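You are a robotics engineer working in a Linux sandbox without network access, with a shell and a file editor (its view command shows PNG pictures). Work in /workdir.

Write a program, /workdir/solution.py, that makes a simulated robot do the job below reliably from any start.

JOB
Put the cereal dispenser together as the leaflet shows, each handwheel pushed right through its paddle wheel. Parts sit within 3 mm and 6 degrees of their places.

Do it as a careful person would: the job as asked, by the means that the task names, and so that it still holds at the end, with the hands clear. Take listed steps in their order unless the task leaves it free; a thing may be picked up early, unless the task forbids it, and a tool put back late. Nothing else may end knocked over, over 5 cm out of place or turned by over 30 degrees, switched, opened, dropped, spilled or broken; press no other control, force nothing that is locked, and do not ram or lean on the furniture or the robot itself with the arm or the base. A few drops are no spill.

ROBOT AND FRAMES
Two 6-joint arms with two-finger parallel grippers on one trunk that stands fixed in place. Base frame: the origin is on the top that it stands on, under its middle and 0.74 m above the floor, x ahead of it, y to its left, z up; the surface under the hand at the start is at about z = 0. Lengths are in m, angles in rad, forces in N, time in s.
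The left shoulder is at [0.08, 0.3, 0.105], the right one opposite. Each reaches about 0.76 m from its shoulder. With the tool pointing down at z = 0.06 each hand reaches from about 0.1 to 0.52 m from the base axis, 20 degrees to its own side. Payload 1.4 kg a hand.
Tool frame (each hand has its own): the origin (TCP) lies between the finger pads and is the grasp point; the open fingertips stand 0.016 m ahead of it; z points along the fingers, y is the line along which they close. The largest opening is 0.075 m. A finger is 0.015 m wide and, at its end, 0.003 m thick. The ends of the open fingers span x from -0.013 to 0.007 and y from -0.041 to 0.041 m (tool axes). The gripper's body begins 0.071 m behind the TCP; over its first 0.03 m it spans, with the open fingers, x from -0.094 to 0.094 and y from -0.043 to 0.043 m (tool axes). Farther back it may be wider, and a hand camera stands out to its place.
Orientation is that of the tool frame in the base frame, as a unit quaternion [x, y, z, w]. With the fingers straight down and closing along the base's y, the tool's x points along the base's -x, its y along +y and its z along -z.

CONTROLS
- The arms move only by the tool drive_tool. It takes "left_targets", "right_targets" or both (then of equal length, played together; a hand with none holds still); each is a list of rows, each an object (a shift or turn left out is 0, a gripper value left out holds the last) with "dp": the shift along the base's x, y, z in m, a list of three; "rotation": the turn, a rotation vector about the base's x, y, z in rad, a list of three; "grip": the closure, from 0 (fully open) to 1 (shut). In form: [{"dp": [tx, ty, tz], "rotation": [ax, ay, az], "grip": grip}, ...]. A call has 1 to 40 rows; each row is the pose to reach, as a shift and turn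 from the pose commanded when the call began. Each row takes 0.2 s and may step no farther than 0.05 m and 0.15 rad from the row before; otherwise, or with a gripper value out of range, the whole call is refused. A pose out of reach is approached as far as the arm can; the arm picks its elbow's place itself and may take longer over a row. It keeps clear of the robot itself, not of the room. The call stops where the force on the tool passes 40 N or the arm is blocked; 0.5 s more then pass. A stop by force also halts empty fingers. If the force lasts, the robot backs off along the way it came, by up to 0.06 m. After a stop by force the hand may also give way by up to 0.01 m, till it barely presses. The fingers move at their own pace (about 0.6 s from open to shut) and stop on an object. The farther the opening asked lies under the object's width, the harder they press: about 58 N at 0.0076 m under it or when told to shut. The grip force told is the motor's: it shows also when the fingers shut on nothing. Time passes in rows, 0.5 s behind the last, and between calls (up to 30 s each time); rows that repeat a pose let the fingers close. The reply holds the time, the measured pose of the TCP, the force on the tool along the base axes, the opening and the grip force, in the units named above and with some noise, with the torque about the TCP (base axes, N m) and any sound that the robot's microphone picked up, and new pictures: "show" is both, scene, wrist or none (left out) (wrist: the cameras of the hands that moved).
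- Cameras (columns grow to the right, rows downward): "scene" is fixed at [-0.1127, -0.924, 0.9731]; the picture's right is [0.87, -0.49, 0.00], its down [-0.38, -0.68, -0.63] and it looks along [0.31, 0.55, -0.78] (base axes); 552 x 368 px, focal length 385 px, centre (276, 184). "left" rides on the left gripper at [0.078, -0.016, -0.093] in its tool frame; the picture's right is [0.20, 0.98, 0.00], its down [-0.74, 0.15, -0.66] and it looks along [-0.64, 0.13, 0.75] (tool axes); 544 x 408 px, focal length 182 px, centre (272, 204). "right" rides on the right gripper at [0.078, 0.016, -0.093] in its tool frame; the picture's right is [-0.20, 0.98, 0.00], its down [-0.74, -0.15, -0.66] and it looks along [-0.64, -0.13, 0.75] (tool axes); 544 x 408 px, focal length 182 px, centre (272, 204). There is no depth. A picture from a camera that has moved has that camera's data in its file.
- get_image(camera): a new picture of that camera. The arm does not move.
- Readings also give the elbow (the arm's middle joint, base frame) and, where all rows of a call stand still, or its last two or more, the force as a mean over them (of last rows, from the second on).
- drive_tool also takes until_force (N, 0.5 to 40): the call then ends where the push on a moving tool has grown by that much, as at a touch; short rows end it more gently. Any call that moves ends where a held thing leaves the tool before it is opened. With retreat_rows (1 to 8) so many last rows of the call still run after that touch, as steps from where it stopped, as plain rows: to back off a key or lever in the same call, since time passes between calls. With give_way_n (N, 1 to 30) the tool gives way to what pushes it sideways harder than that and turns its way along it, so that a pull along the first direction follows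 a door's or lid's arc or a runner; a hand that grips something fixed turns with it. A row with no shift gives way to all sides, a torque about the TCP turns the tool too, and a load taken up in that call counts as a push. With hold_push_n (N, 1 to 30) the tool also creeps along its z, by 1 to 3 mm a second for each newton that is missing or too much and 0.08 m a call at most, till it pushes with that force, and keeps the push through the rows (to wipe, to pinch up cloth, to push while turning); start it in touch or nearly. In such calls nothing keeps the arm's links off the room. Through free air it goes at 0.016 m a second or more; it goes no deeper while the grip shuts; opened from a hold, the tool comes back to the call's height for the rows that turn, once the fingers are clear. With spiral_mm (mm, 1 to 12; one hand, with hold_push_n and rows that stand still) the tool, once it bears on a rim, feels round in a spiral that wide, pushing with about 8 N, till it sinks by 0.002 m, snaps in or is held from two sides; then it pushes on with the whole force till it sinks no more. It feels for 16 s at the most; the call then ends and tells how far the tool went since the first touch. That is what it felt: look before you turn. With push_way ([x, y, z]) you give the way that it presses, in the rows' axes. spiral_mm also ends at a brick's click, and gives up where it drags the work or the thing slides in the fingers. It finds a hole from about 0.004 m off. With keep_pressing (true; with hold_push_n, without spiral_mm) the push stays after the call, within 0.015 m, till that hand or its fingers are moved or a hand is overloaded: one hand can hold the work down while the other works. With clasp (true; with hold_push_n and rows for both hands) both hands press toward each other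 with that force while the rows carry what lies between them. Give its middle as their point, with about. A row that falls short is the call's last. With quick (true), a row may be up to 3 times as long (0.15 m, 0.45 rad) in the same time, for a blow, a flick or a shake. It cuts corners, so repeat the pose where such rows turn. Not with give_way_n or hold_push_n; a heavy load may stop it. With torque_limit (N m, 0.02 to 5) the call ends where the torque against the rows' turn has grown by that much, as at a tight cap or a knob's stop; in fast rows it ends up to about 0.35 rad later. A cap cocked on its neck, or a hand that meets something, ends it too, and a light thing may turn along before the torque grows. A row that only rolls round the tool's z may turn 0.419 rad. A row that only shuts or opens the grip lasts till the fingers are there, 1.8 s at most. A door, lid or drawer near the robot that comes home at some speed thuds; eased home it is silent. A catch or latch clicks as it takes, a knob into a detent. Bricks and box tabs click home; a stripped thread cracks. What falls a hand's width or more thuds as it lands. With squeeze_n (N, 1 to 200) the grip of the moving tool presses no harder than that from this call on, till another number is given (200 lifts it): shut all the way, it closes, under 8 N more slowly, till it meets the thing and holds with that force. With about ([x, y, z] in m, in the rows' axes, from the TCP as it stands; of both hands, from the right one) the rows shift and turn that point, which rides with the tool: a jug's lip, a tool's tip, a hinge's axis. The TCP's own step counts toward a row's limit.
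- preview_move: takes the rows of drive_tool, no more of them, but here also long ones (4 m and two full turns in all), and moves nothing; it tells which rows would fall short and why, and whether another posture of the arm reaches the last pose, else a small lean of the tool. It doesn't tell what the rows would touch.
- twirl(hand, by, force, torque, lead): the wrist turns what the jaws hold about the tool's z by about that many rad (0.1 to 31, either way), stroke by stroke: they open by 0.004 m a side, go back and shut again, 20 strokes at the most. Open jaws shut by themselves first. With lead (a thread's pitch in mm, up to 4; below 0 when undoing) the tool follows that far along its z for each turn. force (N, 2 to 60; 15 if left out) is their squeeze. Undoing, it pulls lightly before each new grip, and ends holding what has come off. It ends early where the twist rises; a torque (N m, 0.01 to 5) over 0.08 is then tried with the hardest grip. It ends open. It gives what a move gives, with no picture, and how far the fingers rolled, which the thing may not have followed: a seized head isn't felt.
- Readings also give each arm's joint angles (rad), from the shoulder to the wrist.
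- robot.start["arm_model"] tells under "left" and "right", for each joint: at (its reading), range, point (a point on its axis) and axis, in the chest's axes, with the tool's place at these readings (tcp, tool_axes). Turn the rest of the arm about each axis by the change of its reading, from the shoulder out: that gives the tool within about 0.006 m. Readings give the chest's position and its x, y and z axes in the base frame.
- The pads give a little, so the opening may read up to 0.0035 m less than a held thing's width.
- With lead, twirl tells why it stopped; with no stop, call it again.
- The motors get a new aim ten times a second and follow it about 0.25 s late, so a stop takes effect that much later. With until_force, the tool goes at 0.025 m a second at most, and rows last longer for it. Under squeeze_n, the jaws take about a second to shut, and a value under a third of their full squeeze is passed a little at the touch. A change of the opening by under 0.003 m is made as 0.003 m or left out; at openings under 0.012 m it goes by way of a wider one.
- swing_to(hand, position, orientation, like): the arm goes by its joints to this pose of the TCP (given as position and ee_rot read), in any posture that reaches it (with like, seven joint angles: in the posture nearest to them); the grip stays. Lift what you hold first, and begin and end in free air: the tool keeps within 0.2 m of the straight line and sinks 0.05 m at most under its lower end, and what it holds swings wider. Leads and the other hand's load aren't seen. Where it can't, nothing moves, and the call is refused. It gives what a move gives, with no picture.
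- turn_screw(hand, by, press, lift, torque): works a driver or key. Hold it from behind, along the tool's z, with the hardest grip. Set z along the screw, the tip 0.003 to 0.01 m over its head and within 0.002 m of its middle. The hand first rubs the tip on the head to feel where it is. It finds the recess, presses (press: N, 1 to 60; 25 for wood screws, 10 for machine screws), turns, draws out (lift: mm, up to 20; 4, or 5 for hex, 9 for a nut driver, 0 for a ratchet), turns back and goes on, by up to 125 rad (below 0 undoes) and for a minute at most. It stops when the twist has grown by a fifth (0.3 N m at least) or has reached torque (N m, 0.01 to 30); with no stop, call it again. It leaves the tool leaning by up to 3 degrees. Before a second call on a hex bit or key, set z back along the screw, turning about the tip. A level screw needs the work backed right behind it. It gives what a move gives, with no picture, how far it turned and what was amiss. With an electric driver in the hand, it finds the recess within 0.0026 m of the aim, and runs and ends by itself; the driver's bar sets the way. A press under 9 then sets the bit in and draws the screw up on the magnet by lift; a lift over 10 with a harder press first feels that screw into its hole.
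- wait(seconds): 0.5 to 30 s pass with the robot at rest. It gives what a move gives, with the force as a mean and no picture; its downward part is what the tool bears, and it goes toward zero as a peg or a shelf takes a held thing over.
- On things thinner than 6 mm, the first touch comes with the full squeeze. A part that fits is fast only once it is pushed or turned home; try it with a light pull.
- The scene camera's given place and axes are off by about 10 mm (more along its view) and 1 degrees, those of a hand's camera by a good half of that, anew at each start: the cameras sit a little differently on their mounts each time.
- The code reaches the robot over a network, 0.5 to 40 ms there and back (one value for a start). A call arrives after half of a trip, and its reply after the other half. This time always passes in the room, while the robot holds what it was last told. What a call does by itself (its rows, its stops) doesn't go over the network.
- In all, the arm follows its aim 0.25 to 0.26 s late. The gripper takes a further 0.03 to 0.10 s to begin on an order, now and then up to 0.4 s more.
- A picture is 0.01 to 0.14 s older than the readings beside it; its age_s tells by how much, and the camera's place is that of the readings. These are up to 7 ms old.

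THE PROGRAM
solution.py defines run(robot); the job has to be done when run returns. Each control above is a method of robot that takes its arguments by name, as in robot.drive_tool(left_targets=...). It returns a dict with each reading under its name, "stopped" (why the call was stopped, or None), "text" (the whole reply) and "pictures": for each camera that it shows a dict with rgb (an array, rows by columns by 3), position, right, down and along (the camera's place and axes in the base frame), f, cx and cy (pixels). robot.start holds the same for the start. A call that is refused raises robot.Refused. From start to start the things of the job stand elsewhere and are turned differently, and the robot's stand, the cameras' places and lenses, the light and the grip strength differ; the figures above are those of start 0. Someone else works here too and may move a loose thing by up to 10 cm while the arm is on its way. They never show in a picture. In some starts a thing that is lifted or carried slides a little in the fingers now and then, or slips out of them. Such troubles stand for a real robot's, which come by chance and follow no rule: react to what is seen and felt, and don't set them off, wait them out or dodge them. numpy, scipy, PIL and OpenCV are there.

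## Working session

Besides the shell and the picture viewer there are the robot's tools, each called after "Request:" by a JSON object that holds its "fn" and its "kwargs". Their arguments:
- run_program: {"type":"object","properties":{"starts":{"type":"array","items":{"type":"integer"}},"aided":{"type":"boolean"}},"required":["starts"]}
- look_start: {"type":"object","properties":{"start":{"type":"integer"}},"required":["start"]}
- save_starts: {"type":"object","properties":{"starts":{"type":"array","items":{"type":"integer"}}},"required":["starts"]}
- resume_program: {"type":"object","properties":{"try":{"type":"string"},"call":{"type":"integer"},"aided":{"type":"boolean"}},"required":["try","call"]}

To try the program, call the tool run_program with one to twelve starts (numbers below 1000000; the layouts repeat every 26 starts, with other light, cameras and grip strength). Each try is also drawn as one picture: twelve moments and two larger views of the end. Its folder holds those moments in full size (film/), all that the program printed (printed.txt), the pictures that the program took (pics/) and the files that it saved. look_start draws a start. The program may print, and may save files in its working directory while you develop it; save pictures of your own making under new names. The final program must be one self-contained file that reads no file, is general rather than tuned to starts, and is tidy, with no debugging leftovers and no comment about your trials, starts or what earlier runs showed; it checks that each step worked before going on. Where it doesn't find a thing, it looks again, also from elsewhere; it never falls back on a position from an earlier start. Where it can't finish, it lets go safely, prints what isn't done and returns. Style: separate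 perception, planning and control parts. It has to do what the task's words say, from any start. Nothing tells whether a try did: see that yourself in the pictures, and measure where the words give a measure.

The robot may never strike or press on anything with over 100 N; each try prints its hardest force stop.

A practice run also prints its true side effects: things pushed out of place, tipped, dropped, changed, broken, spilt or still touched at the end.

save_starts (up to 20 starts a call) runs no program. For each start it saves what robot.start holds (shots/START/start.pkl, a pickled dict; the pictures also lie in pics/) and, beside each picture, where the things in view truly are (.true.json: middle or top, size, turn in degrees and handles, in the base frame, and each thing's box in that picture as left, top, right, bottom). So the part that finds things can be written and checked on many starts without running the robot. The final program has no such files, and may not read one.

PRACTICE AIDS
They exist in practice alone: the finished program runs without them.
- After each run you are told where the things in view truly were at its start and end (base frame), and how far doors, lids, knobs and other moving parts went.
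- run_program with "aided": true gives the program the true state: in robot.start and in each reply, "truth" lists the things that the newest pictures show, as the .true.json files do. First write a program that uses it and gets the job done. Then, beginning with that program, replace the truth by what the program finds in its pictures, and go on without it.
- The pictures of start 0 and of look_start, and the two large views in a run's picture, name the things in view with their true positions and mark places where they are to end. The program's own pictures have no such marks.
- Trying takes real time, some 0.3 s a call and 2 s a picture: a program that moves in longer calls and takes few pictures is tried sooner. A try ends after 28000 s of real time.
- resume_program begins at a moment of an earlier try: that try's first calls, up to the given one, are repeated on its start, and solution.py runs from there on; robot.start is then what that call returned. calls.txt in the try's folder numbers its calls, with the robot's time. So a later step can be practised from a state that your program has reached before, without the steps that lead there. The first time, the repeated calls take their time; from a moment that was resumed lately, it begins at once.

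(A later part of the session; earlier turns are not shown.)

```bash
cd /workdir && cat src/d_fit.py
```

```text
# ======================================================================================
# Perception: pictures and the fitting of shapes to their edges
# ======================================================================================

def ramp(values, low, high):
    return np.clip((values - low) / (high - low), 0, 1).astype(np.float32)


class View:
    """A picture with its lens, and for each of the parts' colours how well every pixel matches it."""

    def __init__(self, picture):
        self.rgb = np.asarray(picture["rgb"], np.float32)
        self.f, self.centre = picture["f"], np.array([picture["cx"], picture["cy"]]) - 0.5
        self.size = np.array(self.rgb.shape[1::-1])
        axes = np.c_[picture["right"], picture["down"], picture["along"]]
        self.told_pose = frame(picture["position"], Rotation.from_matrix(axes).as_matrix())
        self.image = cv2.GaussianBlur(self.rgb, (0, 0), 0.6)
        self.free = np.ones(self.rgb.shape[:2], np.float32)
        self.colours = self.match_colours()

    def match_colours(self):
        logs = np.log(cv2.GaussianBlur(self.rgb, (0, 0), 0.8) + 8)
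        r, g, b = np.moveaxis(logs, 2, 0)
        blue, light = b - r, logs.mean(2)
        top = (blue > 0.15) & (blue < 0.65) & (g > r) & (g < b + 0.03) & (light > 4.0)
        top_blue, top_light = (np.median(blue[top]), np.median(light[top])) if top.sum() > 2000 else (0.35, 4.9)
        vivid = ramp(r - np.minimum(g, b), 0.45, 0.75)
        yellowish = ramp((g - b) / np.maximum(r - b, 0.1), 0.2, 0.4)
        neutral = ramp(blue / top_blue, 0.75, 0.45) * ramp(np.maximum(r, g) - b, 0.4, 0.25)
        return {"red": vivid * (1 - yellowish),
                "orange": ramp(r - b, 0.7, 1.0) * yellowish,
                "green": ramp(g - np.maximum(r, b), 0.15, 0.35),
                "black": ramp(light - top_light, -0.45, -0.75) * ramp(logs.max(2) - logs.min(2), 0.5, 0.35),
                "white": neutral * ramp(light - top_light, -0.75, -0.35),
                "steel": neutral,
                "top": ramp(blue / top_blue, 0.6, 0.85) * ramp(g - b, 0.1, 0.0)}

    def pixels(self, points):
        return self.f * points[..., :2] / np.maximum(points[..., 2:], 1e-3) + self.centre

    def rays(self, pixels):
        slopes = (np.asarray(pixels, float) - self.centre) / self.f
        return np.concatenate([slopes, np.ones_like(slopes[..., :1])], -1)

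    @staticmethod
    def sample(image, pixels):
        pixels = np.atleast_2d(pixels.astype(np.float32).T).T
        grid = pixels if pixels.ndim == 3 else pixels[:, None]
        values = cv2.remap(image, grid[..., 0], grid[..., 1], cv2.INTER_LINEAR, borderMode=cv2.BORDER_REPLICATE)
        return values if pixels.ndim == 3 else values[:, 0]

    def shows(self, pixels):
        inside = np.all((pixels > 2) & (pixels < self.size - 3), axis=1)
        return inside & (self.sample(self.free, pixels) > 0.99) if len(pixels) else inside


class Screen:
    """Tells which points, in the camera's axes, lie behind a shape."""

    def __init__(self, shape, pose):
        corners = carry(pose, shape.triangles)
        crossed = np.cross(corners[:, [1, 2, 0]], corners[:, [2, 0, 1]])
        volume = np.einsum("ij,ij->i", crossed[:, 0], corners[:, 0])
        facing = volume < -1e-12
        self.weights = (crossed[facing] / volume[facing, None, None]).transpose(1, 2, 0).astype(np.float32)
        self.middle = corners.reshape(-1, 3).mean(0)
        self.radius = norm(corners.reshape(-1, 3) - self.middle).max()

    def hides(self, points, slack=0.7 * MM):
        hidden = np.zeros(len(points), bool)
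        near = norm(np.cross(unit(points), self.middle)) < self.radius
        if near.any() and self.weights.size:
            p = points[near]
            a, b, c = (p * (1 - slack / norm(p))[:, None]).astype(np.float32) @ self.weights
            hidden[near] = np.any((a >= 0) & (b >= 0) & (c >= 0) & (a + b + c > 1), axis=1)
        return hidden


class Contour:
    """Points along the edges of a shape that the camera should see, with the edges found near them."""

    def __init__(self, view, shape, pose, screens, own, spacing=3.0):
        self.view, self.shape, self.pose = view, shape, pose
        a, b = carry(pose, shape.edges[:, 0]), carry(pose, shape.edges[:, 1])
        left, right = (shape.edges[:, k] @ pose[:3, :3].T for k in (2, 3))
        sight = unit(a + b)
        facing = np.stack([np.sum(n * sight, 1) for n in (left, right)])
        outline = facing.prod(0) < 0
        wanted = outline | ((facing.min(0) < 0) & ~shape.outline_only) | shape.clear
        wanted &= np.maximum(a[:, 2], b[:, 2]) > 0.02
        length = np.minimum(norm(view.pixels(a) - view.pixels(b)), 900)
        steps = np.where(wanted & (length > 0.7), np.maximum(np.round(length / spacing), 1), 0).astype(int)
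        edge = np.repeat(np.arange(len(a)), steps)
        share = (np.arange(len(edge)) - np.repeat(np.cumsum(steps) - steps, steps) + 0.5) / steps[edge]
        near, far = np.maximum(a[edge, 2], 0.02), np.maximum(b[edge, 2], 0.02)
        share = share * near / (share * near + (1 - share) * far)
        points = a[edge] + share[:, None] * (b - a)[edge]
        self.expected = len(points)
        keep = (points[:, 2] > 0.02) & view.shows(view.pixels(points))
        plane = np.cross(a, b)
        plane *= np.where(np.sum(plane * (left + right), 1) < 0, -1, 1)[:, None]
        normals = unit(plane[edge, :2])
        step_out = np.c_[normals, np.zeros(len(edge))] * points[:, 2:] / view.f
        for screen in screens + ([] if shape.clear else [own]):
            keep[keep] = ~screen.hides(points[keep])
        for screen in screens:
            keep[keep] = ~screen.hides((points + 2 * step_out)[keep], 3 * MM)
        self.edge, self.share, self.points, self.normals = edge[keep], share[keep], points[keep], normals[keep]
        self.outer = outline[self.edge] & ~own.hides((points + 1.5 * step_out)[keep] * 50)
        self.length = np.minimum(length / np.maximum(steps, 1) / spacing, 1)[self.edge]
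        self.pixels = view.pixels(self.points)

    def slopes(self):
        """How far each point moves across its edge, in pixels, for a twist in the camera's axes."""
        depth = self.points[:, 2:]
        along = np.c_[self.normals, -np.sum(self.normals * self.points[:, :2], 1) / depth[:, 0]] * self.view.f / depth
        return np.c_[along, np.cross(self.points, along)]

    def search(self, reach, most=5):
        """Offsets of the picture's edges from each point, and how well each suits the shape."""
        view, count = self.view, len(self.points)
        offsets = np.arange(-reach - 1.5, reach + 1.6, 0.5)
        grid = self.pixels[:, None] + offsets[:, None] * self.normals[:, None]
        tangent = self.normals[:, None, ::-1] * [1, -1]
        profile = sum(view.sample(view.image, grid + k * tangent) for k in (-1, 0, 1)) / 3
        order = np.arange(count)
        span = 4 if self.shape.clear else 1
        together = (self.edge[:, None] == self.edge) & (np.abs(order[:, None] - order) <= span)
        pooled = together.sum(1)
        profile = ((together / pooled[:, None]).astype(np.float32) @ profile.reshape(count, -1)).reshape(profile.shape)
        change = profile[:, 2:] - profile[:, :-2]
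        grey = change.mean(2)
        strength = np.sqrt(grey ** 2 + 2 * np.mean((change - grey[..., None]) ** 2, 2))
        floor = (0.9 + 0.006 * profile[:, 1:-1].mean(2)) * (0.4 + 1.3 / np.sqrt(pooled))[:, None]
        mid, before, after = strength[:, 1:-1], strength[:, :-2], strength[:, 2:]
        ratio = mid / floor[:, 1:-1]
        merit = np.where((mid > before) & (mid >= after), ramp(ratio, 0.6, 1.2) * ratio / (ratio + 1.5), 0)
        place = offsets[2:-2] + 0.25 * (before - after) / np.minimum(before - 2 * mid + after, -1e-6)
        spots, out = grid[:, 2:-2], 1.6 * self.normals[:, None]
        merit *= view.sample(view.free, spots + out) * view.sample(view.free, spots - out)
        colours = np.array(self.shape.edge_colours)[self.edge]
        for colour in set(colours) & set(view.colours):
            rows = colours == colour
            inner, outer = (view.sample(view.colours[colour], (spots + k * out)[rows]) for k in (-1, 1))
            suits = np.where(self.outer[rows, None], inner * (1 - 0.7 * outer), 0.6 * np.maximum(inner, outer))
            merit[rows] *= 0.35 + 0.65 * suits if colour == "steel" else 0.1 + 0.9 * suits
        best = np.argsort(-merit, 1)[:, :most]
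        self.offsets, self.merits = np.take_along_axis(place, best, 1), np.take_along_axis(merit, best, 1)

    def support(self, width=0.9):
        """The share of the contour that has a fitting edge right on it."""
        if not len(self.points):
            return 0.0
        found = np.max(self.merits * np.exp(-0.5 * (self.offsets / width) ** 2), 1)
        return float(found @ self.length / self.length.sum())


class Body:
    """A shape in the camera's axes, and the twists by which the unknowns may move it and the camera."""

    def __init__(self, shape, pose, own=None, camera=None, fitted=True):
        self.shape, self.pose, self.own, self.camera, self.fitted = shape, pose, own, camera, fitted

    def placed(self, unknowns):
        pose = self.pose if self.own is None else nudged(self.pose, self.own @ unknowns)
        return pose if self.camera is None else inverse(nudged(np.eye(4), self.camera @ unknowns)) @ pose

    def twists(self, unknowns):
        total = np.zeros((6, len(unknowns)))
        if self.own is not None:
            total += adjoint(self.placed(unknowns)) @ self.own
        return total if self.camera is None else total - self.camera


class Fit:
    """The unknowns (standard normal beforehand) that bring the bodies' edges onto the picture's."""

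    POINT_ERROR = 1.0

    def __init__(self, view, bodies, count, start=None, wide=True):
        self.view, self.bodies = view, bodies
        self.unknowns = np.zeros(count) if start is None else np.array(start, float)
        self.information = np.eye(count)
        self.score = 0.0
        if wide and self.trace(None, 4.0):
            self.explore()
        for reach, widths in ((4, (1.5, 1.0)), (3, (0.8, 0.6, 0.6))):
            if self.trace(reach, 3.0):
                self.unknowns = self.climb(self.unknowns[None], widths)[0][0]
        if self.trace(3, 3.0):
            self.score = self.climb(self.unknowns[None], (0.6,))[1][0]

    def trace(self, reach, spacing):
        poses = [body.placed(self.unknowns) for body in self.bodies]
        screens = [Screen(body.shape, pose) for body, pose in zip(self.bodies, poses)]
        self.contours, rows = [], []
        for k, body in enumerate(self.bodies):
            others = [s for j, s in enumerate(screens) if j != k and not self.bodies[j].shape.clear]
            contour = Contour(self.view, body.shape, poses[k], others, screens[k], spacing) if body.fitted else None
            self.contours.append(contour)
            if contour and len(contour.points):
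                slopes = contour.slopes() @ body.twists(self.unknowns)
                contour.search(reach or int(np.clip(2.5 * np.percentile(norm(slopes), 80), 4, 30)))
                rows.append((slopes, contour.offsets + (slopes @ self.unknowns)[:, None], contour.merits, contour.length))
        if rows:
            self.slopes, self.offsets, self.merits, self.lengths = (np.concatenate(c) for c in zip(*rows))
        return bool(rows)

    def weigh(self, tries, width, rows=slice(None)):
        misses = self.offsets[rows] - (tries @ self.slopes[rows].T)[..., None]
        return self.merits[rows] * np.exp(-0.5 * (misses / width) ** 2)

    def climb(self, tries, widths):
        for width in widths:
            weights = self.weigh(tries, width)
            chosen = weights.argmax(2)
            weight = weights.max(2) * self.lengths / max(width, self.POINT_ERROR) ** 2
            targets = self.offsets[np.arange(len(self.offsets)), chosen]
            weighted = self.slopes.T * weight[:, None]
            information = weighted @ self.slopes + np.eye(tries.shape[1])
            tries = np.linalg.solve(information, weighted @ targets[..., None])[..., 0]
        self.information = information[0]
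        return tries, self.weigh(tries, widths[-1]).max(2) @ self.lengths - 0.5 * np.sum(tries ** 2, 1)

    def explore(self, draws=1200, kept=24):
        spread = np.percentile(norm(self.slopes), 80)
        tries = self.unknowns + np.random.default_rng(0).normal(size=(draws, len(self.unknowns)))
        tries[0] = self.unknowns
        width = float(np.clip(spread / 3, 1.2, 4))
        rows = slice(None, None, max(1, len(self.slopes) // 150))
        scores = self.weigh(tries, width, rows).max(2) @ self.lengths[rows]
        scores[0] = np.inf
        tries, scores = self.climb(tries[np.argsort(-scores)[:kept]], np.geomspace(width, 0.8, 7))
        self.unknowns = tries[np.argmax(scores)]
```

```bash
cd /workdir && cat tools/lib0.py tools/meas.py tools/dims.py; cat tools/dim.json; cat tools/mont.py
```

```text
import numpy as np, pickle, os, sys, time
from scipy.spatial.transform import Rotation as Rot
np.set_printoptions(precision=4,suppress=True,linewidth=200)
R0=np.diag([-1.,1,-1])
def rx(a): c,s=np.cos(a),np.sin(a); return np.array([[1,0,0],[0,c,-s],[0,s,c]])
def ry(a): c,s=np.cos(a),np.sin(a); return np.array([[c,0,s],[0,1,0],[-s,0,c]])
def rz(a): c,s=np.cos(a),np.sin(a); return np.array([[c,-s,0],[s,c,0],[0,0,1]])
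SG={'right':1,'left':-1}
LO=np.array([-2.583,-1.535,0.035,-1.535,0.035,-2.059]);HI=np.array([3.019,2.059,3.054,1.535,3.106,2.059])
def fk(h,q):
    s=SG[h]; b=np.array([0.06,-0.3*s,0.105]); R1=rz(s*q[0])
    sh=b+R1@[0.02,0,0]; R2=R1@ry(q[1]); el=sh+R2@[0,0,0.264]
    R3=R2@ry(q[2]-np.pi/2); w1=el+R3@[0.245,0,0.06]
    R4=R3@ry(q[3]-np.pi/2); w2=w1+R4@[0,0,-0.074]
    R5=R4@rx(-s*(q[4]-np.pi/2)); R6=R5@rz(-s*q[5])
    return w2+R6@[-0.044,0,-0.1662],R6@R0
def ik(h,p,R):
    s=SG[h]; b=np.array([0.06,-0.3*s,0.105]); R6=R@R0
    w2=p-R6@[-0.044,0,-0.1662]; d=w2-b; a=np.arctan2(d[1],d[0])
    M=rz(-a)@R6
    al=np.arcsin(-M[1,2]); th=np.arctan2(M[0,2],M[2,2]); ro=np.arctan2(M[1,0],M[1,1])
    r=np.hypot(d[0],d[1])-0.02+0.074*np.sin(th); z=d[2]+0.074*np.cos(th)
    L=np.hypot(0.245,0.06); D=np.hypot(r,z)
    c=(D*D-0.264**2-L*L)/(2*0.264*L)
    if abs(c)>1: return None
    e=np.arccos(c); q2=np.arctan2(r,z)-np.arctan2(L*np.sin(e),0.264+L*c)
    q3=e+np.arctan2(0.06,0.245)
    return np.array([s*a,q2,q3,th+np.pi-q2-q3,np.pi/2-s*al,-s*ro])
def margin(q): return -1 if q is None else min((q-LO).min(),(HI-q).min())
def pose(r,h): return np.array(r[h+'_position']),Rot.from_quat(r[h+'_ee_rot']).as_matrix()
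def joints(r,h): return np.delete(np.array(r[h+'_joint angles']),2)
def ori(yaw=0,pitch=0,roll=0,spin=0):
    return Rot.from_euler('ZYX',[yaw,-pitch,roll],degrees=True).as_matrix()@rz(np.radians(spin))@R0
CAMP={'left':np.array([0.078,-0.016,-0.093]),'right':np.array([0.078,0.016,-0.093])}
CAMA={'left':np.array([-0.643,0.135,0.754]),'right':np.array([-0.643,-0.135,0.754])}
class S: cmd={}; log=[]
def keep(r,tag=''):
    S.r=r; S.log.append((tag,r)); return r
def go(robot,h,p,R,grip=None,show='none',step=0.03,tag='',**kw):
    p0,Rr=S.cmd.get(h) or pose(S.r,h)
    dp=np.array(p)-p0; rv=Rot.from_matrix(R@Rr.T).as_rotvec()
    n=int(max(np.linalg.norm(dp)/step,np.linalg.norm(rv)/0.12,1))+1
    rows=[{'dp':list(dp*(i+1)/n),'rotation':list(rv*(i+1)/n)} for i in range(n)]
    rows+=[rows[-1]]*2
    if grip is not None:
        for r in rows: r['grip']=grip
    keep(robot.drive_tool(**{h+'_targets':rows},show=show,**kw),tag)
    S.cmd[h]=(np.array(p,float),R) if not S.r['stopped'] else None
    rep(h,p,R,tag); return S.r
def rep(h,p,R,tag):
    pm,Rm=pose(S.r,h)
    print(tag,h,np.round(p,3),'err',np.round((pm-p)*1000,1),np.round(np.degrees(Rot.from_matrix(Rm@R.T).as_rotvec()),1),S.r['stopped'],S.r[h+'_contact_force'])
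def swing(robot,h,p,R,tag=''):
    q=ik(h,np.array(p),R)
    keep(robot.swing_to(hand=h,position=list(map(float,p)),orientation=list(Rot.from_matrix(R).as_quat()),like=list(np.insert(q,2,0))),tag)
    S.cmd[h]=(np.array(p,float),R); rep(h,p,R,tag); return S.r
def things(r): return r['truth']
GP=np.array([(x,s*y,z) for s in(-1,1) for x,y,z in [(-13,41,16),(7,41,16),(-3,42,0),(-25,45,-15),(5,45,-15),(-45,52,-35),(5,52,-35),(-70,58,-55),(5,60,-55),(-35,58,-55),(-94,60,-72),(5,62,-72),(-45,60,-72),(-94,43,-100),(0,43,-100),(-94,0,-72),(-45,0,-72),(0,0,-72),(60,40,-71),(94,40,-71),(94,40,-110),(60,0,-71),(94,0,-71),(-45,30,-160),(-80,0,-160),(-10,0,-160)]])*1e-3
def clearance(h,q,T):
    p,R=fk(h,q); P=GP@R.T+p; d=P[:,2].min()
    for t in T:
        c=np.array(t['centre']); s=np.array(t['size'])/2
        if t['tilt']>45: s=s[[0,2,1]]
        L=np.abs((P-c)@rz(np.radians(t['yaw'])))-s
        d=min(d,np.linalg.norm(np.maximum(L,0),axis=1).min())
    return min(d,np.hypot(P[:,0],P[:,1]).min()-0.06,np.linalg.norm(P-np.c_[np.full(len(P),0.06),np.full(len(P),-0.3*SG[h]),np.minimum(P[:,2],0.2)],axis=1).min()-0.07)
def pathclear(h,a,b,T): return min(clearance(h,a+(b-a)*s,T) for s in np.linspace(0,1,20))
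def moveq(robot,h,qs,tag='',show='none',hold=3,grip=None):
    p0,Rr=S.cmd[h]; q=ik(h,p0,Rr); rows=[]
    for q1 in qs:
        n=int(np.abs((q1-q)/[.06,.06,.08,.1,.1,.12]).max())+1
        while True:
            P=[fk(h,q+(q1-q)*i/n) for i in range(n+1)]
            if all(np.linalg.norm(a[0]-b[0])<0.045 and Rot.from_matrix(a[1]@b[1].T).magnitude()<0.14 for a,b in zip(P,P[1:])): break
            n+=1
        rows+=P[1:]; q=q1
    rows+=[rows[-1]]*hold
    while rows:
        part,rows=rows[:40],rows[40:]; p0,Rr=S.cmd[h]
        rr=[{'dp':list(p-p0),'rotation':list(Rot.from_matrix(R@Rr.T).as_rotvec())} for p,R in part]
        if grip is not None:
            for r in rr: r['grip']=grip
        r=robot.drive_tool(**{h+'_targets':rr},show='none' if rows else show); S.cmd[h]=part[-1]
        r['qc']=q.copy(); keep(r,tag)
    e=np.degrees(joints(r,h)-q)
    if np.abs(e).max()>3 or r['stopped']: print('BAD',tag,e,r['stopped'],r['text'][-300:]); swing(robot,h,*pose(r,h))
import sys,pickle,time,json
for f in ['src/a_math.py','src/b_shape.py','src/c_arm.py','src/d_fit.py','tools/dims.py']: exec(compile(open('/workdir/'+f).read(),f,'exec'))
np.set_printoptions(precision=3,suppress=True,linewidth=200)
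KIND={'dispenser stand':'stand','crumb tray':'tray','dispenser bridge':'bridge','dispenser chute':'chute','paddle wheel':'paddle','cereal hopper':'hopper','orange handwheel':'wheel','green handwheel':'wheel','orange hopper lid':'lid','green hopper lid':'lid'}
def mk(kind,name,d=None):
    d=d or DIM[kind]
    return MAKE[kind](d,name.split()[0]) if kind in('wheel','lid') else MAKE[kind](d)
def tpose(t):
    k=KIND[t['name']]; c=t['centre']
    return flat(c[0],c[1],t['yaw']*DEG,{'paddle':0.0188,'wheel':0.017}.get(k,0))
def fmask(view,h):
    m=np.ones((408,544),np.uint8)
    P={'right':[[(215,0),(320,0),(420,85),(400,125),(330,232),(312,232),(300,125),(195,105),(222,245),(205,250),(85,140),(130,60),(170,0)]],
       'left':[[(215,0),(355,0),(415,70),(450,135),(332,248),(315,245),(338,100),(238,120),(230,215),(208,230),(100,85),(150,30)]]}[h]
    for p in P: cv2.fillPoly(m,[np.array([(543-x,407-y) for x,y in p],np.int32)],0)
    cv2.rectangle(m,(120,320),(420,408),0,-1)
    view.free=m.astype(np.float32)
def draw(view,contours,sc=4,box=None,rot=True,pad=12):
    cs=[c for c in contours if c is not None and len(c.points)]
    if box is None:
        P=np.concatenate([c.pixels for c in cs]); lo=np.maximum(P.min(0)-pad,0).astype(int); hi=np.minimum(P.max(0)+pad,view.size).astype(int)
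    else: lo,hi=np.array(box[:2]),np.array(box[2:])
    if sc>20: sc=sc/max(hi-lo)
    im=cv2.resize(view.rgb[lo[1]:hi[1],lo[0]:hi[0]].astype(np.uint8),None,fx=sc,fy=sc,interpolation=cv2.INTER_CUBIC)
    for c in cs:
        good=np.max(c.merits*np.exp(-.5*(c.offsets/.9)**2),1) if hasattr(c,'merits') else np.ones(len(c.points))
        for p,n,g in zip(c.pixels,c.normals,good):
            q=(p-lo+.5)*sc-.5; t=np.array([n[1],-n[0]])*sc*.6
            cv2.line(im,tuple(((q-t)*16).astype(int)),tuple(((q+t)*16).astype(int)),(255,255,0) if g>.15 else (255,0,255),1,cv2.LINE_AA,4)
    return np.ascontiguousarray(im[::-1,::-1]) if rot else im
def sheet(ims,cols,out):
    H=max(i.shape[0] for i in ims);W=max(i.shape[1] for i in ims)
    S=np.zeros((H*((len(ims)+cols-1)//cols),W*cols,3),np.uint8)
    for n,i in enumerate(ims): S[H*(n//cols):H*(n//cols)+i.shape[0],W*(n%cols):W*(n%cols)+i.shape[1]]=i
    cv2.imwrite(out,S[...,::-1])
def shots(path):
    L=pickle.load(open(path,'rb')); out=[]; last=None
    for i,(tag,r) in enumerate(L):
        if 'right_position' in r: last=r
        for h,p in r.get('pictures',{}).items():
            if h!='scene' and tag!='leaf': out.append(dict(i=i,tag=tag,h=h,pic=p,truth=r['truth'],r=last,qc=r.get('qc')))
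    return out
def camfit(s,kinds=None,start=None,maxd=0.45):
    v=View(s['pic']); fmask(v,s['h']); C=v.told_pose
    Lc=np.diag([.006,.006,.006,2.2*DEG,2.2*DEG,2.2*DEG]); bodies=[];names=[]
    for t in s['truth']:
        if t['name'] in KIND:
            k=KIND[t['name']]; T=inverse(C)@tpose(t)
            bodies.append(Body(SH[t['name']],T,None,Lc,fitted=(kinds is None or k in kinds) and norm(T[:3,3])<maxd)); names.append(t['name'])
    f=Fit(v,bodies,6,start); f.names=names; f.cam=nudged(C,Lc@f.unknowns); f.err=Lc@f.unknowns
    return f
SH={n:mk(k,n) for n,k in KIND.items()}
# parametric models for measuring
def m_stand(d):
    s=Shape('steel')
    s.block(d['bx'],d['by'],0,d['base'])
    for sx in (-1,1):
        s.block(d['px'],d['py'],d['base'],d['ptop'],at(sx*d['pc']),caps=(0,1),unseen=(0,))
        s.loft([(circle(d['pr']),d['ptop']),(circle(d['pr']),130-d['ch']),(circle(d['pr']-d['ch2']),130)],at(sx*d['pinx']),caps=(0,1),round_sides=True,soft=(1,),unseen=(0,))
        s.block(d['rl'],d['rw'],d['base'],d['base']+d['rh'],at(0,sx*d['ry']),caps=(0,1))
        s.block(d['rw'],d['sl'],d['base'],d['base']+d['rh'],at(sx*d['rx']),caps=(0,1))
        s.mark(square(d['lx'],d['lw']),at(sx*d['lc'],-d['ly'],d['base']+d['lz']))
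    return s
def m_bridge(d):
    s=Shape('black'); w,c,f,h=d['w'],d['c'],d['f'],d['h']
    low=[(-140,-w),(-c-f,-w),(-c-f,-36),(-c+f,-36),(-c+f,-d['m']),(c-f,-d['m']),(c-f,-36),(c+f,-36),(c+f,-w),(140,-w)]
    o=np.array(low+[(-x,-y) for x,y in low])
    s.loft([(o,0),(o,12)],solid=False)
    for sx in (-1,1):
        s.loft([(square(h,h),12),(square(h,h),0)],at(sx*c),caps=(1,-1),solid=False)
        s.mark(circle(d['r']),at(sx*d['pinx'],0,12))
        for sy in (-1,1):
            s.plate(f,(36-h)/2,12,at(sx*c,sy*(36+h)/2)); s.plate((f-h)/2,h,12,at(sx*c+sy*(f+h)/2))
        s.plate((140-c-f)/2,w,12,at(sx*(140+c+f)/2))
    s.plate(c-f,d['m'],12)
    return s
def m_chute(d):
    s=Shape('white'); o=square(d['o'],d['o'],d['cr']); i=square(d['i'],d['i'],0.5); sp=square(d['sp'],d['sp'],1); si=square(d['si'],d['si'],0.5)
    s.loft([(sp,0),(sp,d['sh']),(o,d['sh']),(o,d['top']),(i,d['top']),(i,d['f1']),(si,d['f0']),(si,0)],caps=(0,0),round_sides=True,unseen=(1,5,6))
    for sy in (-1,1):
        s.mark(circle(d['hr'],12),at(0,sy*d['o'],d['hz'],rot_x(-sy*np.pi/2)))
    return s
def m_paddle(d):
    s=Shape('red')
    s.loft([(circle(d['hr']),-d['hl']),(circle(d['hr']),d['hl'])],at(rotation=ALONG_Y),round_sides=True)
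    for k in range(6):
        s.block((d['R']-d['hr'])/2,d['t'],-d['vl'],d['vl'],at(rotation=ALONG_Y)@at(rotation=rot_z(k*np.pi/3))@at((d['R']+d['hr'])/2))
    for sy in (-1,1): s.mark(circle(d['br'],12),at(0,sy*d['hl'],0,rot_x(-sy*np.pi/2)))
    return s
def m_wheel(d,colour='green'):
    s=Shape(colour); c=circle
    s.loft([(c(d['R']-d['b']),-42.5),(c(d['R']),-42.5+d['b']),(c(d['R']),d['k']-d['b']),(c(d['R']-d['b']),d['k'])],at(rotation=ALONG_Y),round_sides=True,soft=(0,1,2,3))
    s.loft([(c(d['cr']),d['k']),(c(d['cr']),d['cy'])],at(rotation=ALONG_Y),round_sides=True,soft=(1,),unseen=(0,))
    s.loft([(c(d['r'],12),d['cy']),(c(d['r'],12),d['tip']-d['ch']),(c(d['r2'],12),d['tip'])],at(rotation=ALONG_Y),round_sides=True,soft=(1,2),unseen=(0,),colour='white')
    return s
def m_lid(d,colour='green'):
    s=Shape(colour)
    s.block(d['lip'],d['lip'],0,d['z0'],unseen=(1,))
    s.block(d['o'],d['o'],d['z0'],d['z1'])
    s.loft([(circle(d['r']),d['z1']),(circle(d['r']),d['top'])],caps=(0,1),round_sides=True)
    return s
def m_tray(d):
    s=Shape('black'); o=square(d['x'],d['y'],d['cr']); i=square(d['x']-d['t'],d['y']-d['t'],max(d['cr']-d['t'],.5)); b=square(d['x']-d['b'],d['y']-d['b'],d['cr'])
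    s.loft([(b,0),(o,d['bz']),(o,d['top']),(i,d['top']),(i,d['fl'])],round_sides=True,soft=(0,1,2,3),unseen=(4,))
    return s
def m_hopper(d):
    s=Shape('clear',clear=True); q=lambda a:square(a,a)
    s.loft([(q(d['sp']),0),(q(d['sp']),d['z0']),(q(d['o']),d['z1']),(q(d['o']),d['top']),(q(d['i']),d['top'])],caps=(0,0))
    return s
DIM=dict(
stand=dict(lz=0.3,bx=140,by=62,base=12,px=8,py=25,pc=125,ptop=115,pr=4.5,ch=2,ch2=1.5,pinx=125,rl=80,rw=1.5,rh=4,ry=43.5,rx=104,sl=25,lx=25,lw=6,lc=53,ly=55),
bridge=dict(m=18,w=22,c=53,f=36,h=24,r=6,pinx=125),
chute=dict(o=29,cr=2.5,i=26,sp=22,si=19,sh=12,top=66,f1=26,f0=12,hr=5,hz=42),
paddle=dict(hr=8,hl=25.5,R=21,t=1.2,vl=20,br=4.5),
wheel=dict(R=17,b=1,k=-23,cr=8,cy=-20,r=4,r2=2,ch=3,tip=42.5),
lid=dict(lip=43,z0=8,z1=12,o=48.5,r=10,top=32),
tray=dict(x=100,y=40,cr=6,t=3,b=2,bz=2,top=20,fl=3),
hopper=dict(sp=25,z0=10,z1=40,o=47.5,i=45,top=130))
MAKE=dict(stand=m_stand,bridge=m_bridge,chute=m_chute,paddle=m_paddle,wheel=m_wheel,lid=m_lid,tray=m_tray,hopper=m_hopper)
{"stand": {"lz": 0.59, "bx": 139.33, "by": 61.26, "base": 15.0, "px": 8.17, "py": 28.38, "pc": 128.0, "ptop": 109.11, "pr": 4.84, "ch": 2.0, "ch2": 1.3, "pinx": 128.0, "rl": 88.14, "rw": 1.3, "rh": 3.0, "ry": 43.71, "rx": 104.82, "sl": 27.91, "lx": 27.92, "lw": 6.35, "lc": 59.96, "ly": 56.36}, "bridge": {"m": 17.98, "w": 21.96, "c": 60.06, "f": 35.96, "h": 22.22, "r": 5.46, "pinx": 128.17}, "chute": {"o": 29.06, "cr": 3.68, "i": 25.78, "sp": 20.29, "si": 17.51, "sh": 15.78, "top": 66.08, "f1": 26.0, "f0": 16.0, "hr": 4.53, "hz": 50.96}, "paddle": {"hr": 7.32, "hl": 25.3, "R": 20.76, "t": 1.07, "vl": 19.25, "br": 4.39}, "wheel": {"R": 17.26, "b": 2.49, "k": -21.17, "cr": 7.02, "cy": -21.28, "r": 4.08, "r2": 2.47, "ch": 3.06, "tip": 42.48}, "lid": {"lip": 42.11, "z0":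 7.0, "z1": 9.3, "o": 48.32, "r": 9.95, "top": 30.8}, "tray": {"x": 99.71, "y": 40.19, "cr": 7.67, "t": 2.5, "b": 2.97, "bz": 3.33, "top": 18.34, "fl": 2.5}, "hopper": {"sp": 24.41, "z0": 11.63, "z1": 39.32, "o": 46.36, "i": 45.3, "top": 130.09}}import sys
from PIL import Image, ImageDraw
import os
# usage: mont.py out cols scale rot files...
out,cols,sc,rot=sys.argv[1],int(sys.argv[2]),float(sys.argv[3]),int(sys.argv[4])
fs=sys.argv[5:]
ims=[]
for f in fs:
    crop=None
    if '@' in f:
        f,c=f.split('@'); crop=tuple(int(v) for v in c.split(','))
    a=Image.open(f).convert('RGB')
    if rot and 'scene' not in f and 'film' not in f: a=a.rotate(180)
    if crop: a=a.crop(crop)
    a=a.resize((int(a.width*sc),int(a.height*sc)),Image.LANCZOS)
    ImageDraw.Draw(a).text((3,3),os.path.basename(f),fill=(255,0,255)); ims.append(a)
W=max(a.width for a in ims);H=max(a.height for a in ims)
im=Image.new('RGB',(W*cols,H*((len(ims)+cols-1)//cols)))
for n,a in enumerate(ims): im.paste(a,(W*(n%cols),H*(n//cols)))
im.save(out)
```

View /workdir/start0/pics/000_scene.png

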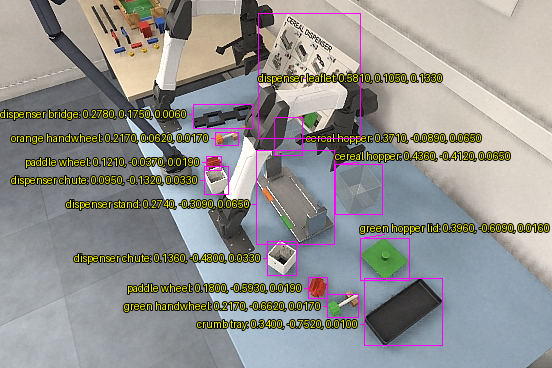

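```bash
cd /workdir && ls runs/007_start9 runs/007_start9/pics | head -80; python3 -c "
import pickle
L=pickle.load(open('runs/007_start9/log.pkl','rb'))
for i,(t,r) in enumerate(L):
    if r.get('pictures'): print(i,t,list(r['pictures']),r.get('right_finger_gap'),r.get('left_finger_gap'))
"; cat shots/0/pics/000_scene.true.json | head -c 3000
```

```text
runs/007_start9:
calls.txt
film
film.png
log.pkl
pics
printed.txt
solution.py

runs/007_start9/pics:
000_left.json
000_left.png
000_right.json
000_right.png
000_scene.json
000_scene.png
003_right.json
003_right.png
004_right.json
004_right.png
006_right.json
006_right.png
007_right.json
007_right.png
008_right.json
008_right.png
014_left.json
014_left.png
015_left.json
015_left.png
016_left.json
016_left.png
017_left.json
017_left.png
019_left.json
019_left.png
021_right.json
021_right.png
023_right.json
023_right.png
025_right.json
025_right.png
027_right.json
027_right.png
031_right.json
031_right.png
032_right.json
032_right.png
033_right.json
033_right.png
035_right.json
035_right.png
037_right.json
037_right.png
039_scene.json
039_scene.png
040_right.json
040_right.png
042_right.json
042_right.png
044_right.json
044_right.png
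046_right.json
046_right.png
047_right.json
047_right.png
049_right.json
049_right.png
053_right.json
053_right.png
054_right.json
054_right.png
056_right.json
056_right.png
060_right.json
060_right.png
061_right.json
061_right.png
064_right.json
064_right.png
0  ['scene', 'right', 'left'] 0.0749 0.0749
3 finger ['right'] 0.0749 0.0749
4 finger ['right'] 0.0559 0.0749
5 finger ['right'] 0.0379 0.0749
6 finger ['right'] 0.019 0.0749
7 finger ['right'] 0.0 0.0749
11 finger ['left'] 0.0749 0.0749
12 finger ['left'] 0.0749 0.0559
13 finger ['left'] 0.0749 0.0379
14 finger ['left'] 0.0749 0.019
15 finger ['left'] 0.0749 0.0
17 stand ['right'] 0.0749 0.0744
18 stand ['right'] 0.0749 0.0744
19 stand ['right'] 0.0749 0.0744
20 stand ['right'] 0.0749 0.0744
22 stand ['right'] 0.0749 0.0744
23 stand ['right'] 0.0749 0.0744
24 stand ['right'] 0.0749 0.0744
25 stand ['right'] 0.0749 0.0744
26 stand ['right'] 0.0749 0.0744
27  ['scene'] None None
28 chute ['right'] 0.0749 0.0744
29 chute ['right'] 0.0749 0.0744
30 chute ['right'] 0.0749 0.0744
31 chute ['right'] 0.0749 0.0744
32 chute ['right'] 0.0749 0.0744
33 paddle ['right'] 0.0749 0.0744
35 paddle ['right'] 0.0749 0.0744
36 paddle ['right'] 0.0749 0.0744
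37 paddle ['right'] 0.0749 0.0744
39 paddle ['right'] 0.0749 0.0744
40 green handwheel ['right'] 0.0749 0.0744
42 green handwheel ['right'] 0.0749 0.0744
44 green handwheel ['right'] 0.0749 0.0744
45 green handwheel ['right'] 0.0749 0.0744
46 green handwheel ['right'] 0.0749 0.0744
47 green hopper lid ['right'] 0.0749 0.0744
48 green hopper lid ['right'] 0.0749 0.0744
49 green hopper lid ['right'] 0.0749 0.0744
50 green hopper lid ['right'] 0.0749 0.0744
51 green hopper lid ['right'] 0.0749 0.0744
52 cereal hopper ['right'] 0.0749 0.0744
53 cereal hopper ['right'] 0.0749 0.0744
54 cereal hopper ['right'] 0.0749 0.0744
55 cereal hopper ['right'] 0.0749 0.0744
56 cereal hopper ['right'] 0.0749 0.0744
57 tray ['right'] 0.0749 0.0744
59 tray ['right'] 0.0749 0.0744
61 tray ['right'] 0.0749 0.0744
62 tray ['right'] 0.0749 0.0744
64 tray ['right'] 0.0749 0.0744
67  ['scene'] None None
68 bridge ['left'] 0.0749 0.0744
70 bridge ['left'] 0.0749 0.0744
71 bridge ['left'] 0.0749 0.0744
72 bridge ['left'] 0.0749 0.0744
74 bridge ['left'] 0.0749 0.0744
75 bridge ['left'] 0.0749 0.0744
76 orange handwheel ['left'] 0.0749 0.0744
77 orange handwheel ['left'] 0.0749 0.0744
78 orange handwheel ['left'] 0.0749 0.0744
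79 orange handwheel ['left'] 0.0749 0.0744
80 orange handwheel ['left'] 0.0749 0.0744
84 other ['left'] None None
86 other ['left'] None None
88 other ['left'] None None
90 other ['left'] None None
92 other ['left'] None None
94 other ['left'] None None
{"time_s": 0.0, "things": [{"name": "dispenser stand", "centre": [0.274, -0.309, 0.065], "size": [0.28, 0.124, 0.13], "yaw": -90.0, "tilt": 0, "foot_top_z": [0.0, 0.13], "box": [256, 150, 334, 244]}, {"name": "crumb tray", "centre": [0.34, -0.752, 0.01], "size": [0.2, 0.08, 0.02], "yaw": 3.0, "tilt": 0, "foot_top_z": [0.0, 0.02], "box": [364, 278, 442, 345]}, {"name": "dispenser bridge", "centre": [0.278, 0.175, 0.006], "size": [0.28, 0.072, 0.012], "yaw": -12.0, "tilt": 0, "foot_top_z": [0.0, 0.012], "box": [193, 104, 252, 128]}, {"name": "dispenser chute", "centre": [0.095, -0.132, 0.033], "size": [0.058, 0.058, 0.066], "yaw": -93.0, "tilt": 0, "foot_top_z": [0.0, 0.066], "box": [204, 166, 228, 194]}, {"name": "paddle wheel", "centre": [0.121, -0.037, 0.019], "size": [0.042, 0.038, 0.051], "yaw": -99.0, "tilt": 90, "foot_top_z": [0.0, 0.038], "box": [206, 156, 221, 170]}, {"name": "orange handwheel", "centre": [0.217, 0.062, 0.017], "size": [0.034, 0.034, 0.085], "yaw": -90.0, "tilt": 90, "foot_top_z": [0.0, 0.034], "box": [215, 132, 238, 145]}, {"name": "cereal hopper", "centre": [0.371, -0.089, 0.065], "size": [0.095, 0.095, 0.13], "yaw": -103.0, "tilt": 0, "foot_top_z": [0.0, 0.13], "box": [274, 117, 302, 155]}, {"name": "orange hopper lid", "centre": [0.34, 0.041, 0.016], "size": [0.097, 0.097, 0.032], "yaw": -88.0, "tilt": 0, "foot_top_z": [0.0, 0.032]}, {"name": "dispenser chute", "centre": [0.136, -0.48, 0.033], "size": [0.058, 0.058, 0.066], "yaw": -67.0, "tilt": 0, "foot_top_z": [0.0, 0.066], "box": [267, 241,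 296, 275]}, {"name": "paddle wheel", "centre": [0.18, -0.593, 0.019], "size": [0.042, 0.038, 0.051], "yaw": -53.0, "tilt": 90, "foot_top_z": [0.0, 0.038], "box": [308, 277, 327, 298]}, {"name": "green handwheel", "centre": [0.217, -0.662, 0.017], "size": [0.034, 0.034, 0.085], "yaw": -90.0, "tilt": 90, "foot_top_z": [0.0, 0.034], "box": [327, 294, 358, 317]}, {"name": "cereal hopper", "centre": [0.436, -0.412, 0.065], "size": [0.095, 0.095, 0.13], "yaw": -97.0, "tilt": 0, "foot_top_z": [0.0, 0.13], "box": [335, 164, 382, 214]}, {"name": "green hopper lid", "centre": [0.396, -0.609, 0.016], "size": [0.097, 0.097, 0.032], "yaw": -84.0, "tilt": 0, "foot_top_z": [0.0, 0.032], "box": [360, 238, 409, 280]}, {"name": "dispenser leaflet", "centre": [0.581, 0.105, 0.133], "size": [0.42, 0.193, 0.265], "yaw": -86.0, "tilt": 0, "foot_top_z": [0.0, 0.265], "box": [258, 13, 360, 138]}, {"name": "card deck", "centre": [0.585, 0.62, 0.01], "size": [0.066, 0.092, 0.019], "yaw": -83.0, "tilt": 0, "foot_top_z": [0.0, 0.019]}]}
```

```bash
cd /workdir && export OMP_NUM_THREADS=1 OPENBLAS_NUM_THREADS=1 && python3 - <<'E'
import pickle,numpy as np,cv2
L=pickle.load(open('runs/007_start9/log.pkl','rb'))
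ims=[L[i][1]['pictures']['right']['rgb'][::-1,::-1] for i in (3,5,7)]+[L[i][1]['pictures']['left']['rgb'][::-1,::-1] for i in (11,13,15)]
S=np.vstack([np.hstack(ims[:3]),np.hstack(ims[3:])])
cv2.imwrite('view/a.png',S[...,::-1])
ims=[L[i][1]['pictures']['left']['rgb'][::-1,::-1] for i in (84,86,88,90,92,94)]
S=np.vstack([np.hstack(ims[:3]),np.hstack(ims[3:])])
cv2.imwrite('view/b.png',S[...,::-1])
E
```

```text
(no output)
```

View /workdir/view/a.png

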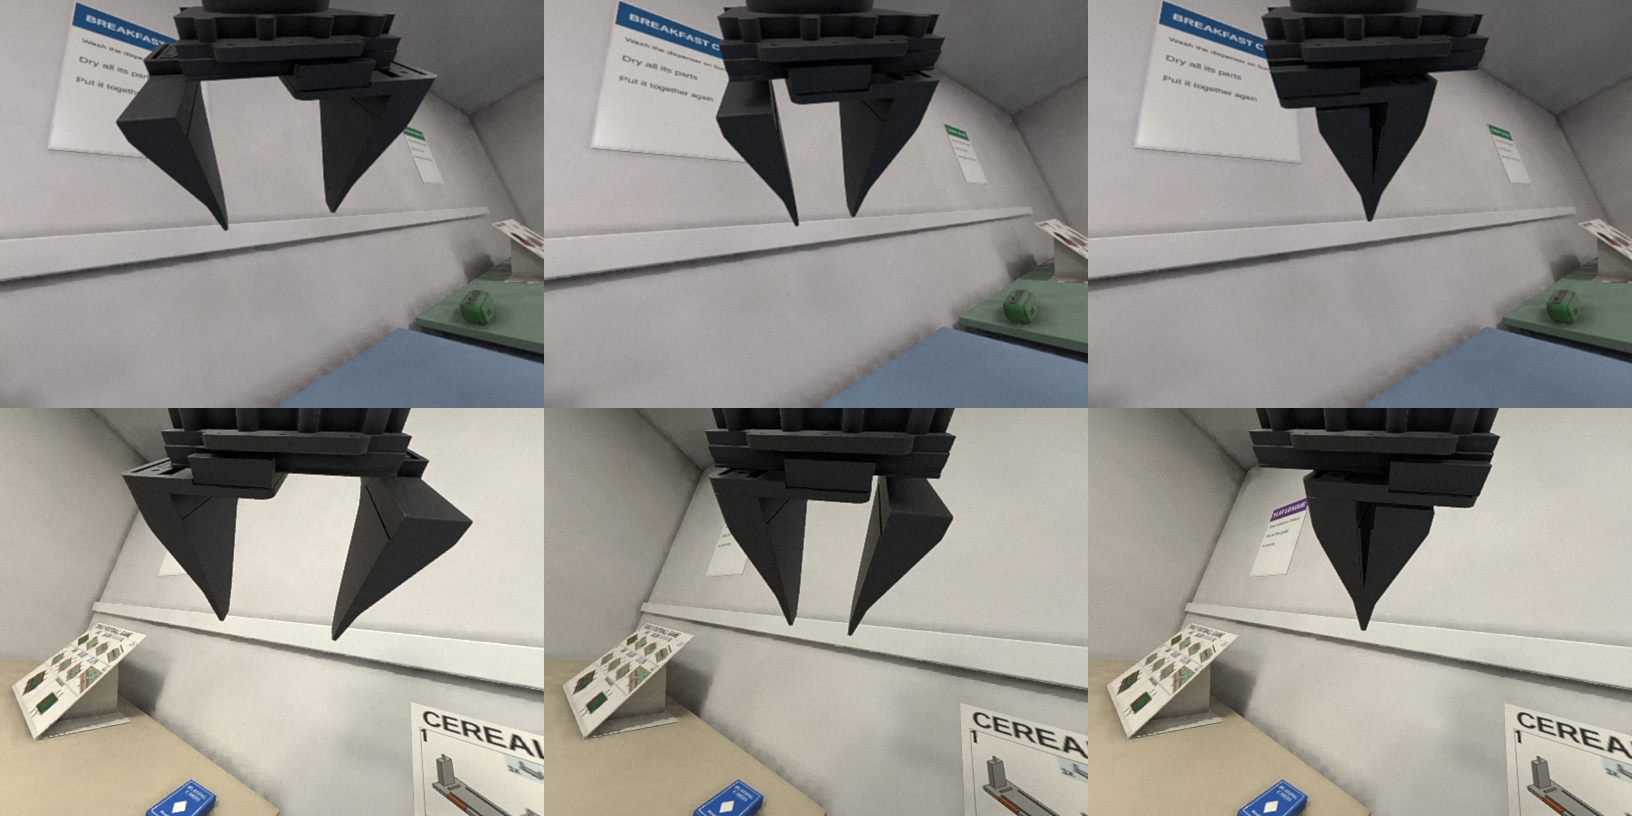

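View /workdir/view/b.png

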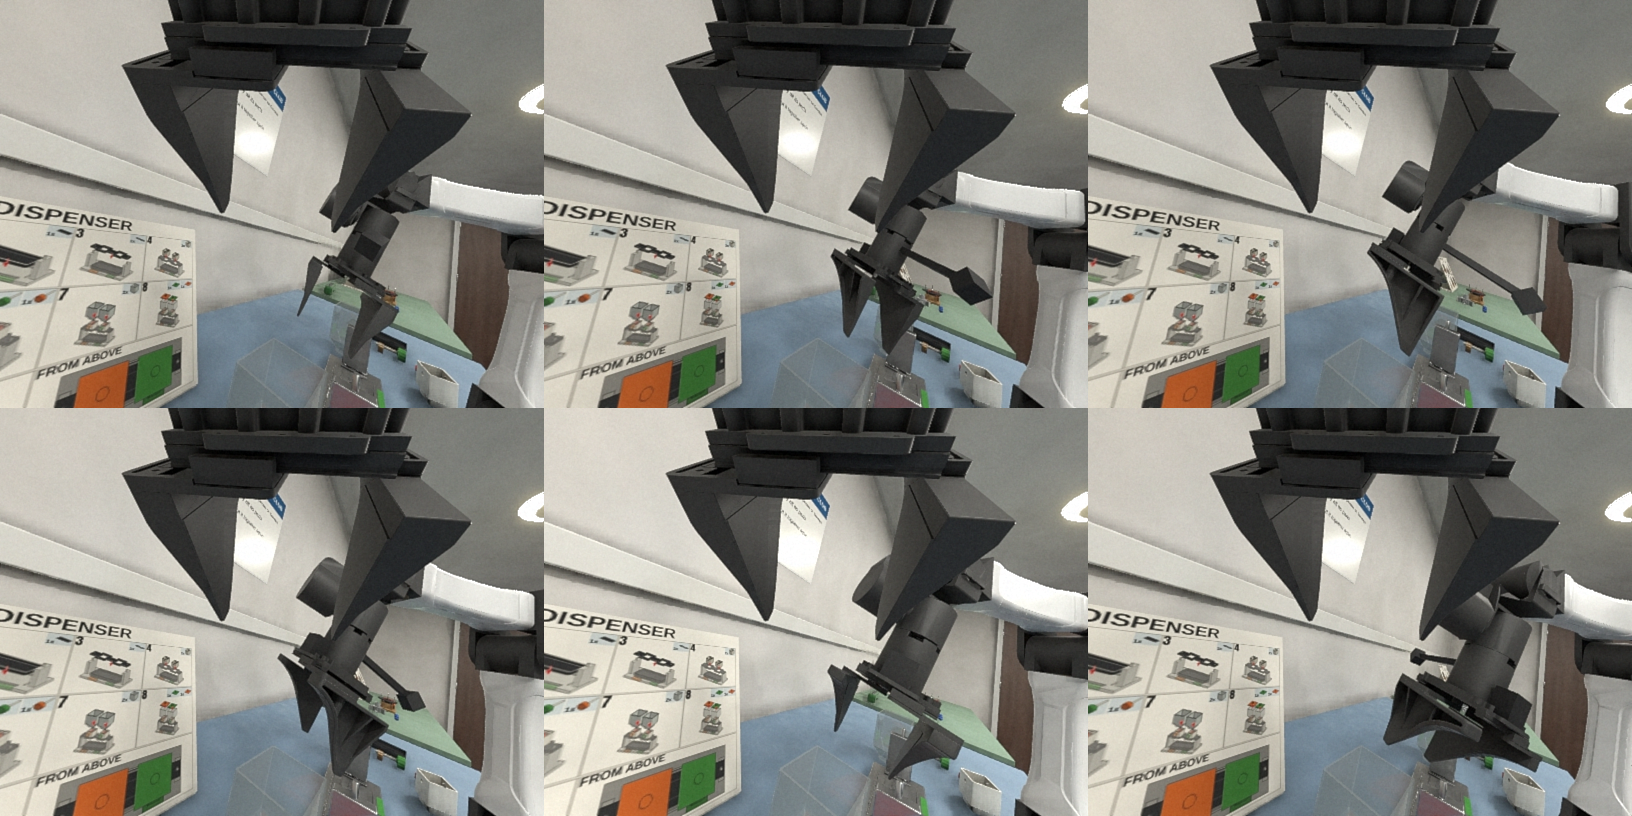

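```bash
cd /workdir && export OMP_NUM_THREADS=1 OPENBLAS_NUM_THREADS=1 && python3 - <<'E'
import json,glob,pickle,numpy as np
from scipy.spatial.transform import Rotation as R
for n in range(26):
    fs=glob.glob(f'shots/{n}/pics/*.true.json')
    if not fs: continue
    T={}
    for f in fs:
        for t in json.load(open(f))['things']:
            T[(t['name'],tuple(t['centre']))]=t
    def g(nm): return ' '.join('(%3d,%4d,%4d)'%(t['centre'][0]*1000,t['centre'][1]*1000,t['yaw']) for k,t in sorted(T.items(),key=lambda a:-a[0][1][1]) if k[0]==nm)
    S=pickle.load(open(f'shots/{n}/start.pkl','rb'))
    out=''
    for h in('right','left'):
        p=S['pictures'][h]; Rt=R.from_quat(S[h+'_ee_rot']).as_matrix()
        out+=' %s f%.0f'%(np.round((np.array(p['position'])-S[h+'_position'])@Rt*1000).astype(int),p['f'])
    print('%2d'%n,'S',g('dispenser stand'),'H',g('cereal hopper'),'B',g('dispenser bridge'),'T',g('crumb tray'),'oW',g('orange handwheel')[5:10],out)
E
```

```text
 0 S (274,-309, -90) H (371, -89,-103) (436,-412, -97) B (278, 175, -12) T (340,-752,   3) oW   62,  [ 77  17 -93] f182 [ 76 -16 -93] f182
 1 S (255,-199, -81) H (394,  25, -87) (431,-319,-114) B (281, 290, -19) T (265,-661,  -3) oW  162,  [ 77  15 -94] f182 [ 78 -17 -92] f182
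 2 S (222,-207, -90) H (362, -82, -74) (382,-385,-123) B (322, 276,   7) T (249,-678,  18) oW  162,  [ 76  16 -94] f182 [ 77 -17 -93] f182
 3 S (245,-199, -84) H (421,-112, -66) (399,-417, -70) B (293, 285,  -1) T (213,-707, -16) oW  162,  [ 79  16 -93] f182 [ 79 -15 -93] f182
 5 S (236,-309, -87) H (371, -84, -76) (458,-467, -66) B (209, 175,   1) T (203,-764,   6) oW   62,  [ 74  15 -89] f182 [ 79 -16 -93] f182
 6 S (269,-302, -99) H (321, -75, -87) (426,-489, -85) B (252, 188, -10) T (278,-786, -23) oW   62,  [ 77  15 -94] f182 [ 78 -17 -93] f182
 7 S (191,-196, -91) H (387, -31, -76) (325,-318, -94) B (268, 281,  11) T (187,-698,   2) oW  162,  [ 77  15 -94] f182 [ 78 -17 -93] f182
 8 S (225,-204, -80) H (327,  21, -87) (442,-292, -96) B (275, 309,   0) T (180,-703,  20) oW  162,  [ 79  16 -94] f182 [ 78 -15 -93] f182
 9 S (276,-305, -83) H (338, -93, -89) (325,-515, -90) B (261, 179, -10) T (268,-764,  -4) oW   62,  [ 76  15 -93] f182 [ 77 -17 -93] f182
10 S (281,-296, -99) H (332, -80, -87) (347,-515, -90) B (236, 173,  -8) T (199,-778,   1) oW   62,  [ 79  15 -94] f182 [ 79 -15 -92] f182
11 S (212,-204, -95) H (414, -50, -89) (437,-297, -84) B (286, 292, -21) T (162,-656,  -2) oW  162,  [ 78  15 -93] f182 [ 78 -16 -93] f182
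12 S (275,-195, -81) H (325,  15, -90) (325,-418, -95) B (297, 307,  11) T (160,-705, -32) oW  162,  [ 76  15 -94] f182 [ 77 -17 -93] f182
13 S (272,-201, -77) H (330,  21, -99) (334,-431, -90) B (312, 284,   0) T (195,-693,  15) oW  162,  [ 78  17 -94] f182 [ 77 -15 -93] f182
14 S (256,-302, -97) H (401,-102, -86) (435,-452,-126) B (293, 200,  19) T (290,-780,  13) oW   62,  [ 77  16 -94] f182 [ 77 -17 -93] f182
15 S (241,-302, -87) H (426,-166, -89) (413,-464,-117) B (255, 199,   3) T (219,-791,  17) oW   62,  [ 76  16 -94] f182 [ 77 -17 -93] f182
16 S (225,-295, -86) H (400,-100,-113) (387,-436, -87) B (238, 200,   3) T (225,-808,   8) oW   62,  [ 78  16 -93] f182 [ 79 -15 -93] f182
17 S (241,-305, -94) H (352, -71, -88) (393,-513, -63) B (313, 204,   2) T (187,-758,  -3) oW   62,  [ 76  17 -94] f182 [ 76 -17 -93] f182
18 S (203,-202, -98) H (371, -81,-100) (410,-337, -87) B (301, 292,  -8) T (317,-671,  14) oW  162,  [ 78  17 -94] f182 [ 78 -15 -92] f182
19 S (218,-192, -88) H (364, -20, -81) (371,-380,-107) B (282, 272,   7) T (272,-694, -27) oW  162,  [ 76  16 -94] f182 [ 77 -17 -92] f182
20 S (271,-292, -88) H (316, -77, -86) (412,-465, -90) B (308, 178,   6) T (269,-801,  37) oW   62,  [ 76  16 -94] f182 [ 77 -17 -92] f182
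21 S (237,-205, -85) H (392,   4, -59) (447,-335, -99) B (328, 289, -21) T (152,-697,  16) oW  162,  [ 79  17 -94] f182 [ 77 -14 -92] f182
22 S (200,-194, -87) H (352,-110, -70) (384,-383, -88) B (281, 297,   9) T (306,-685,   0) oW  162,  [ 78  17 -93] f182 [ 78 -16 -91] f182
23 S (205,-201, -84) H (369, -91, -86) (371,-298,-102) B (280, 289, -10) T (374,-677,  12) oW  162,  [ 76  16 -94] f182 [ 78 -17 -93] f182
24 S (280,-201, -84) H (323,  11, -92) (345,-415, -83) B (313, 282,  -5) T (181,-677, -19) oW  162,  [ 77  15 -94] f182 [ 78 -17 -93] f182
25 S (278,-298, -80) H (359, -78, -99) (319,-521, -96) B (313, 207, -10) T (226,-789,  25) oW   62,  [ 78  17 -93] f182 [ 76 -16 -93] f182
```

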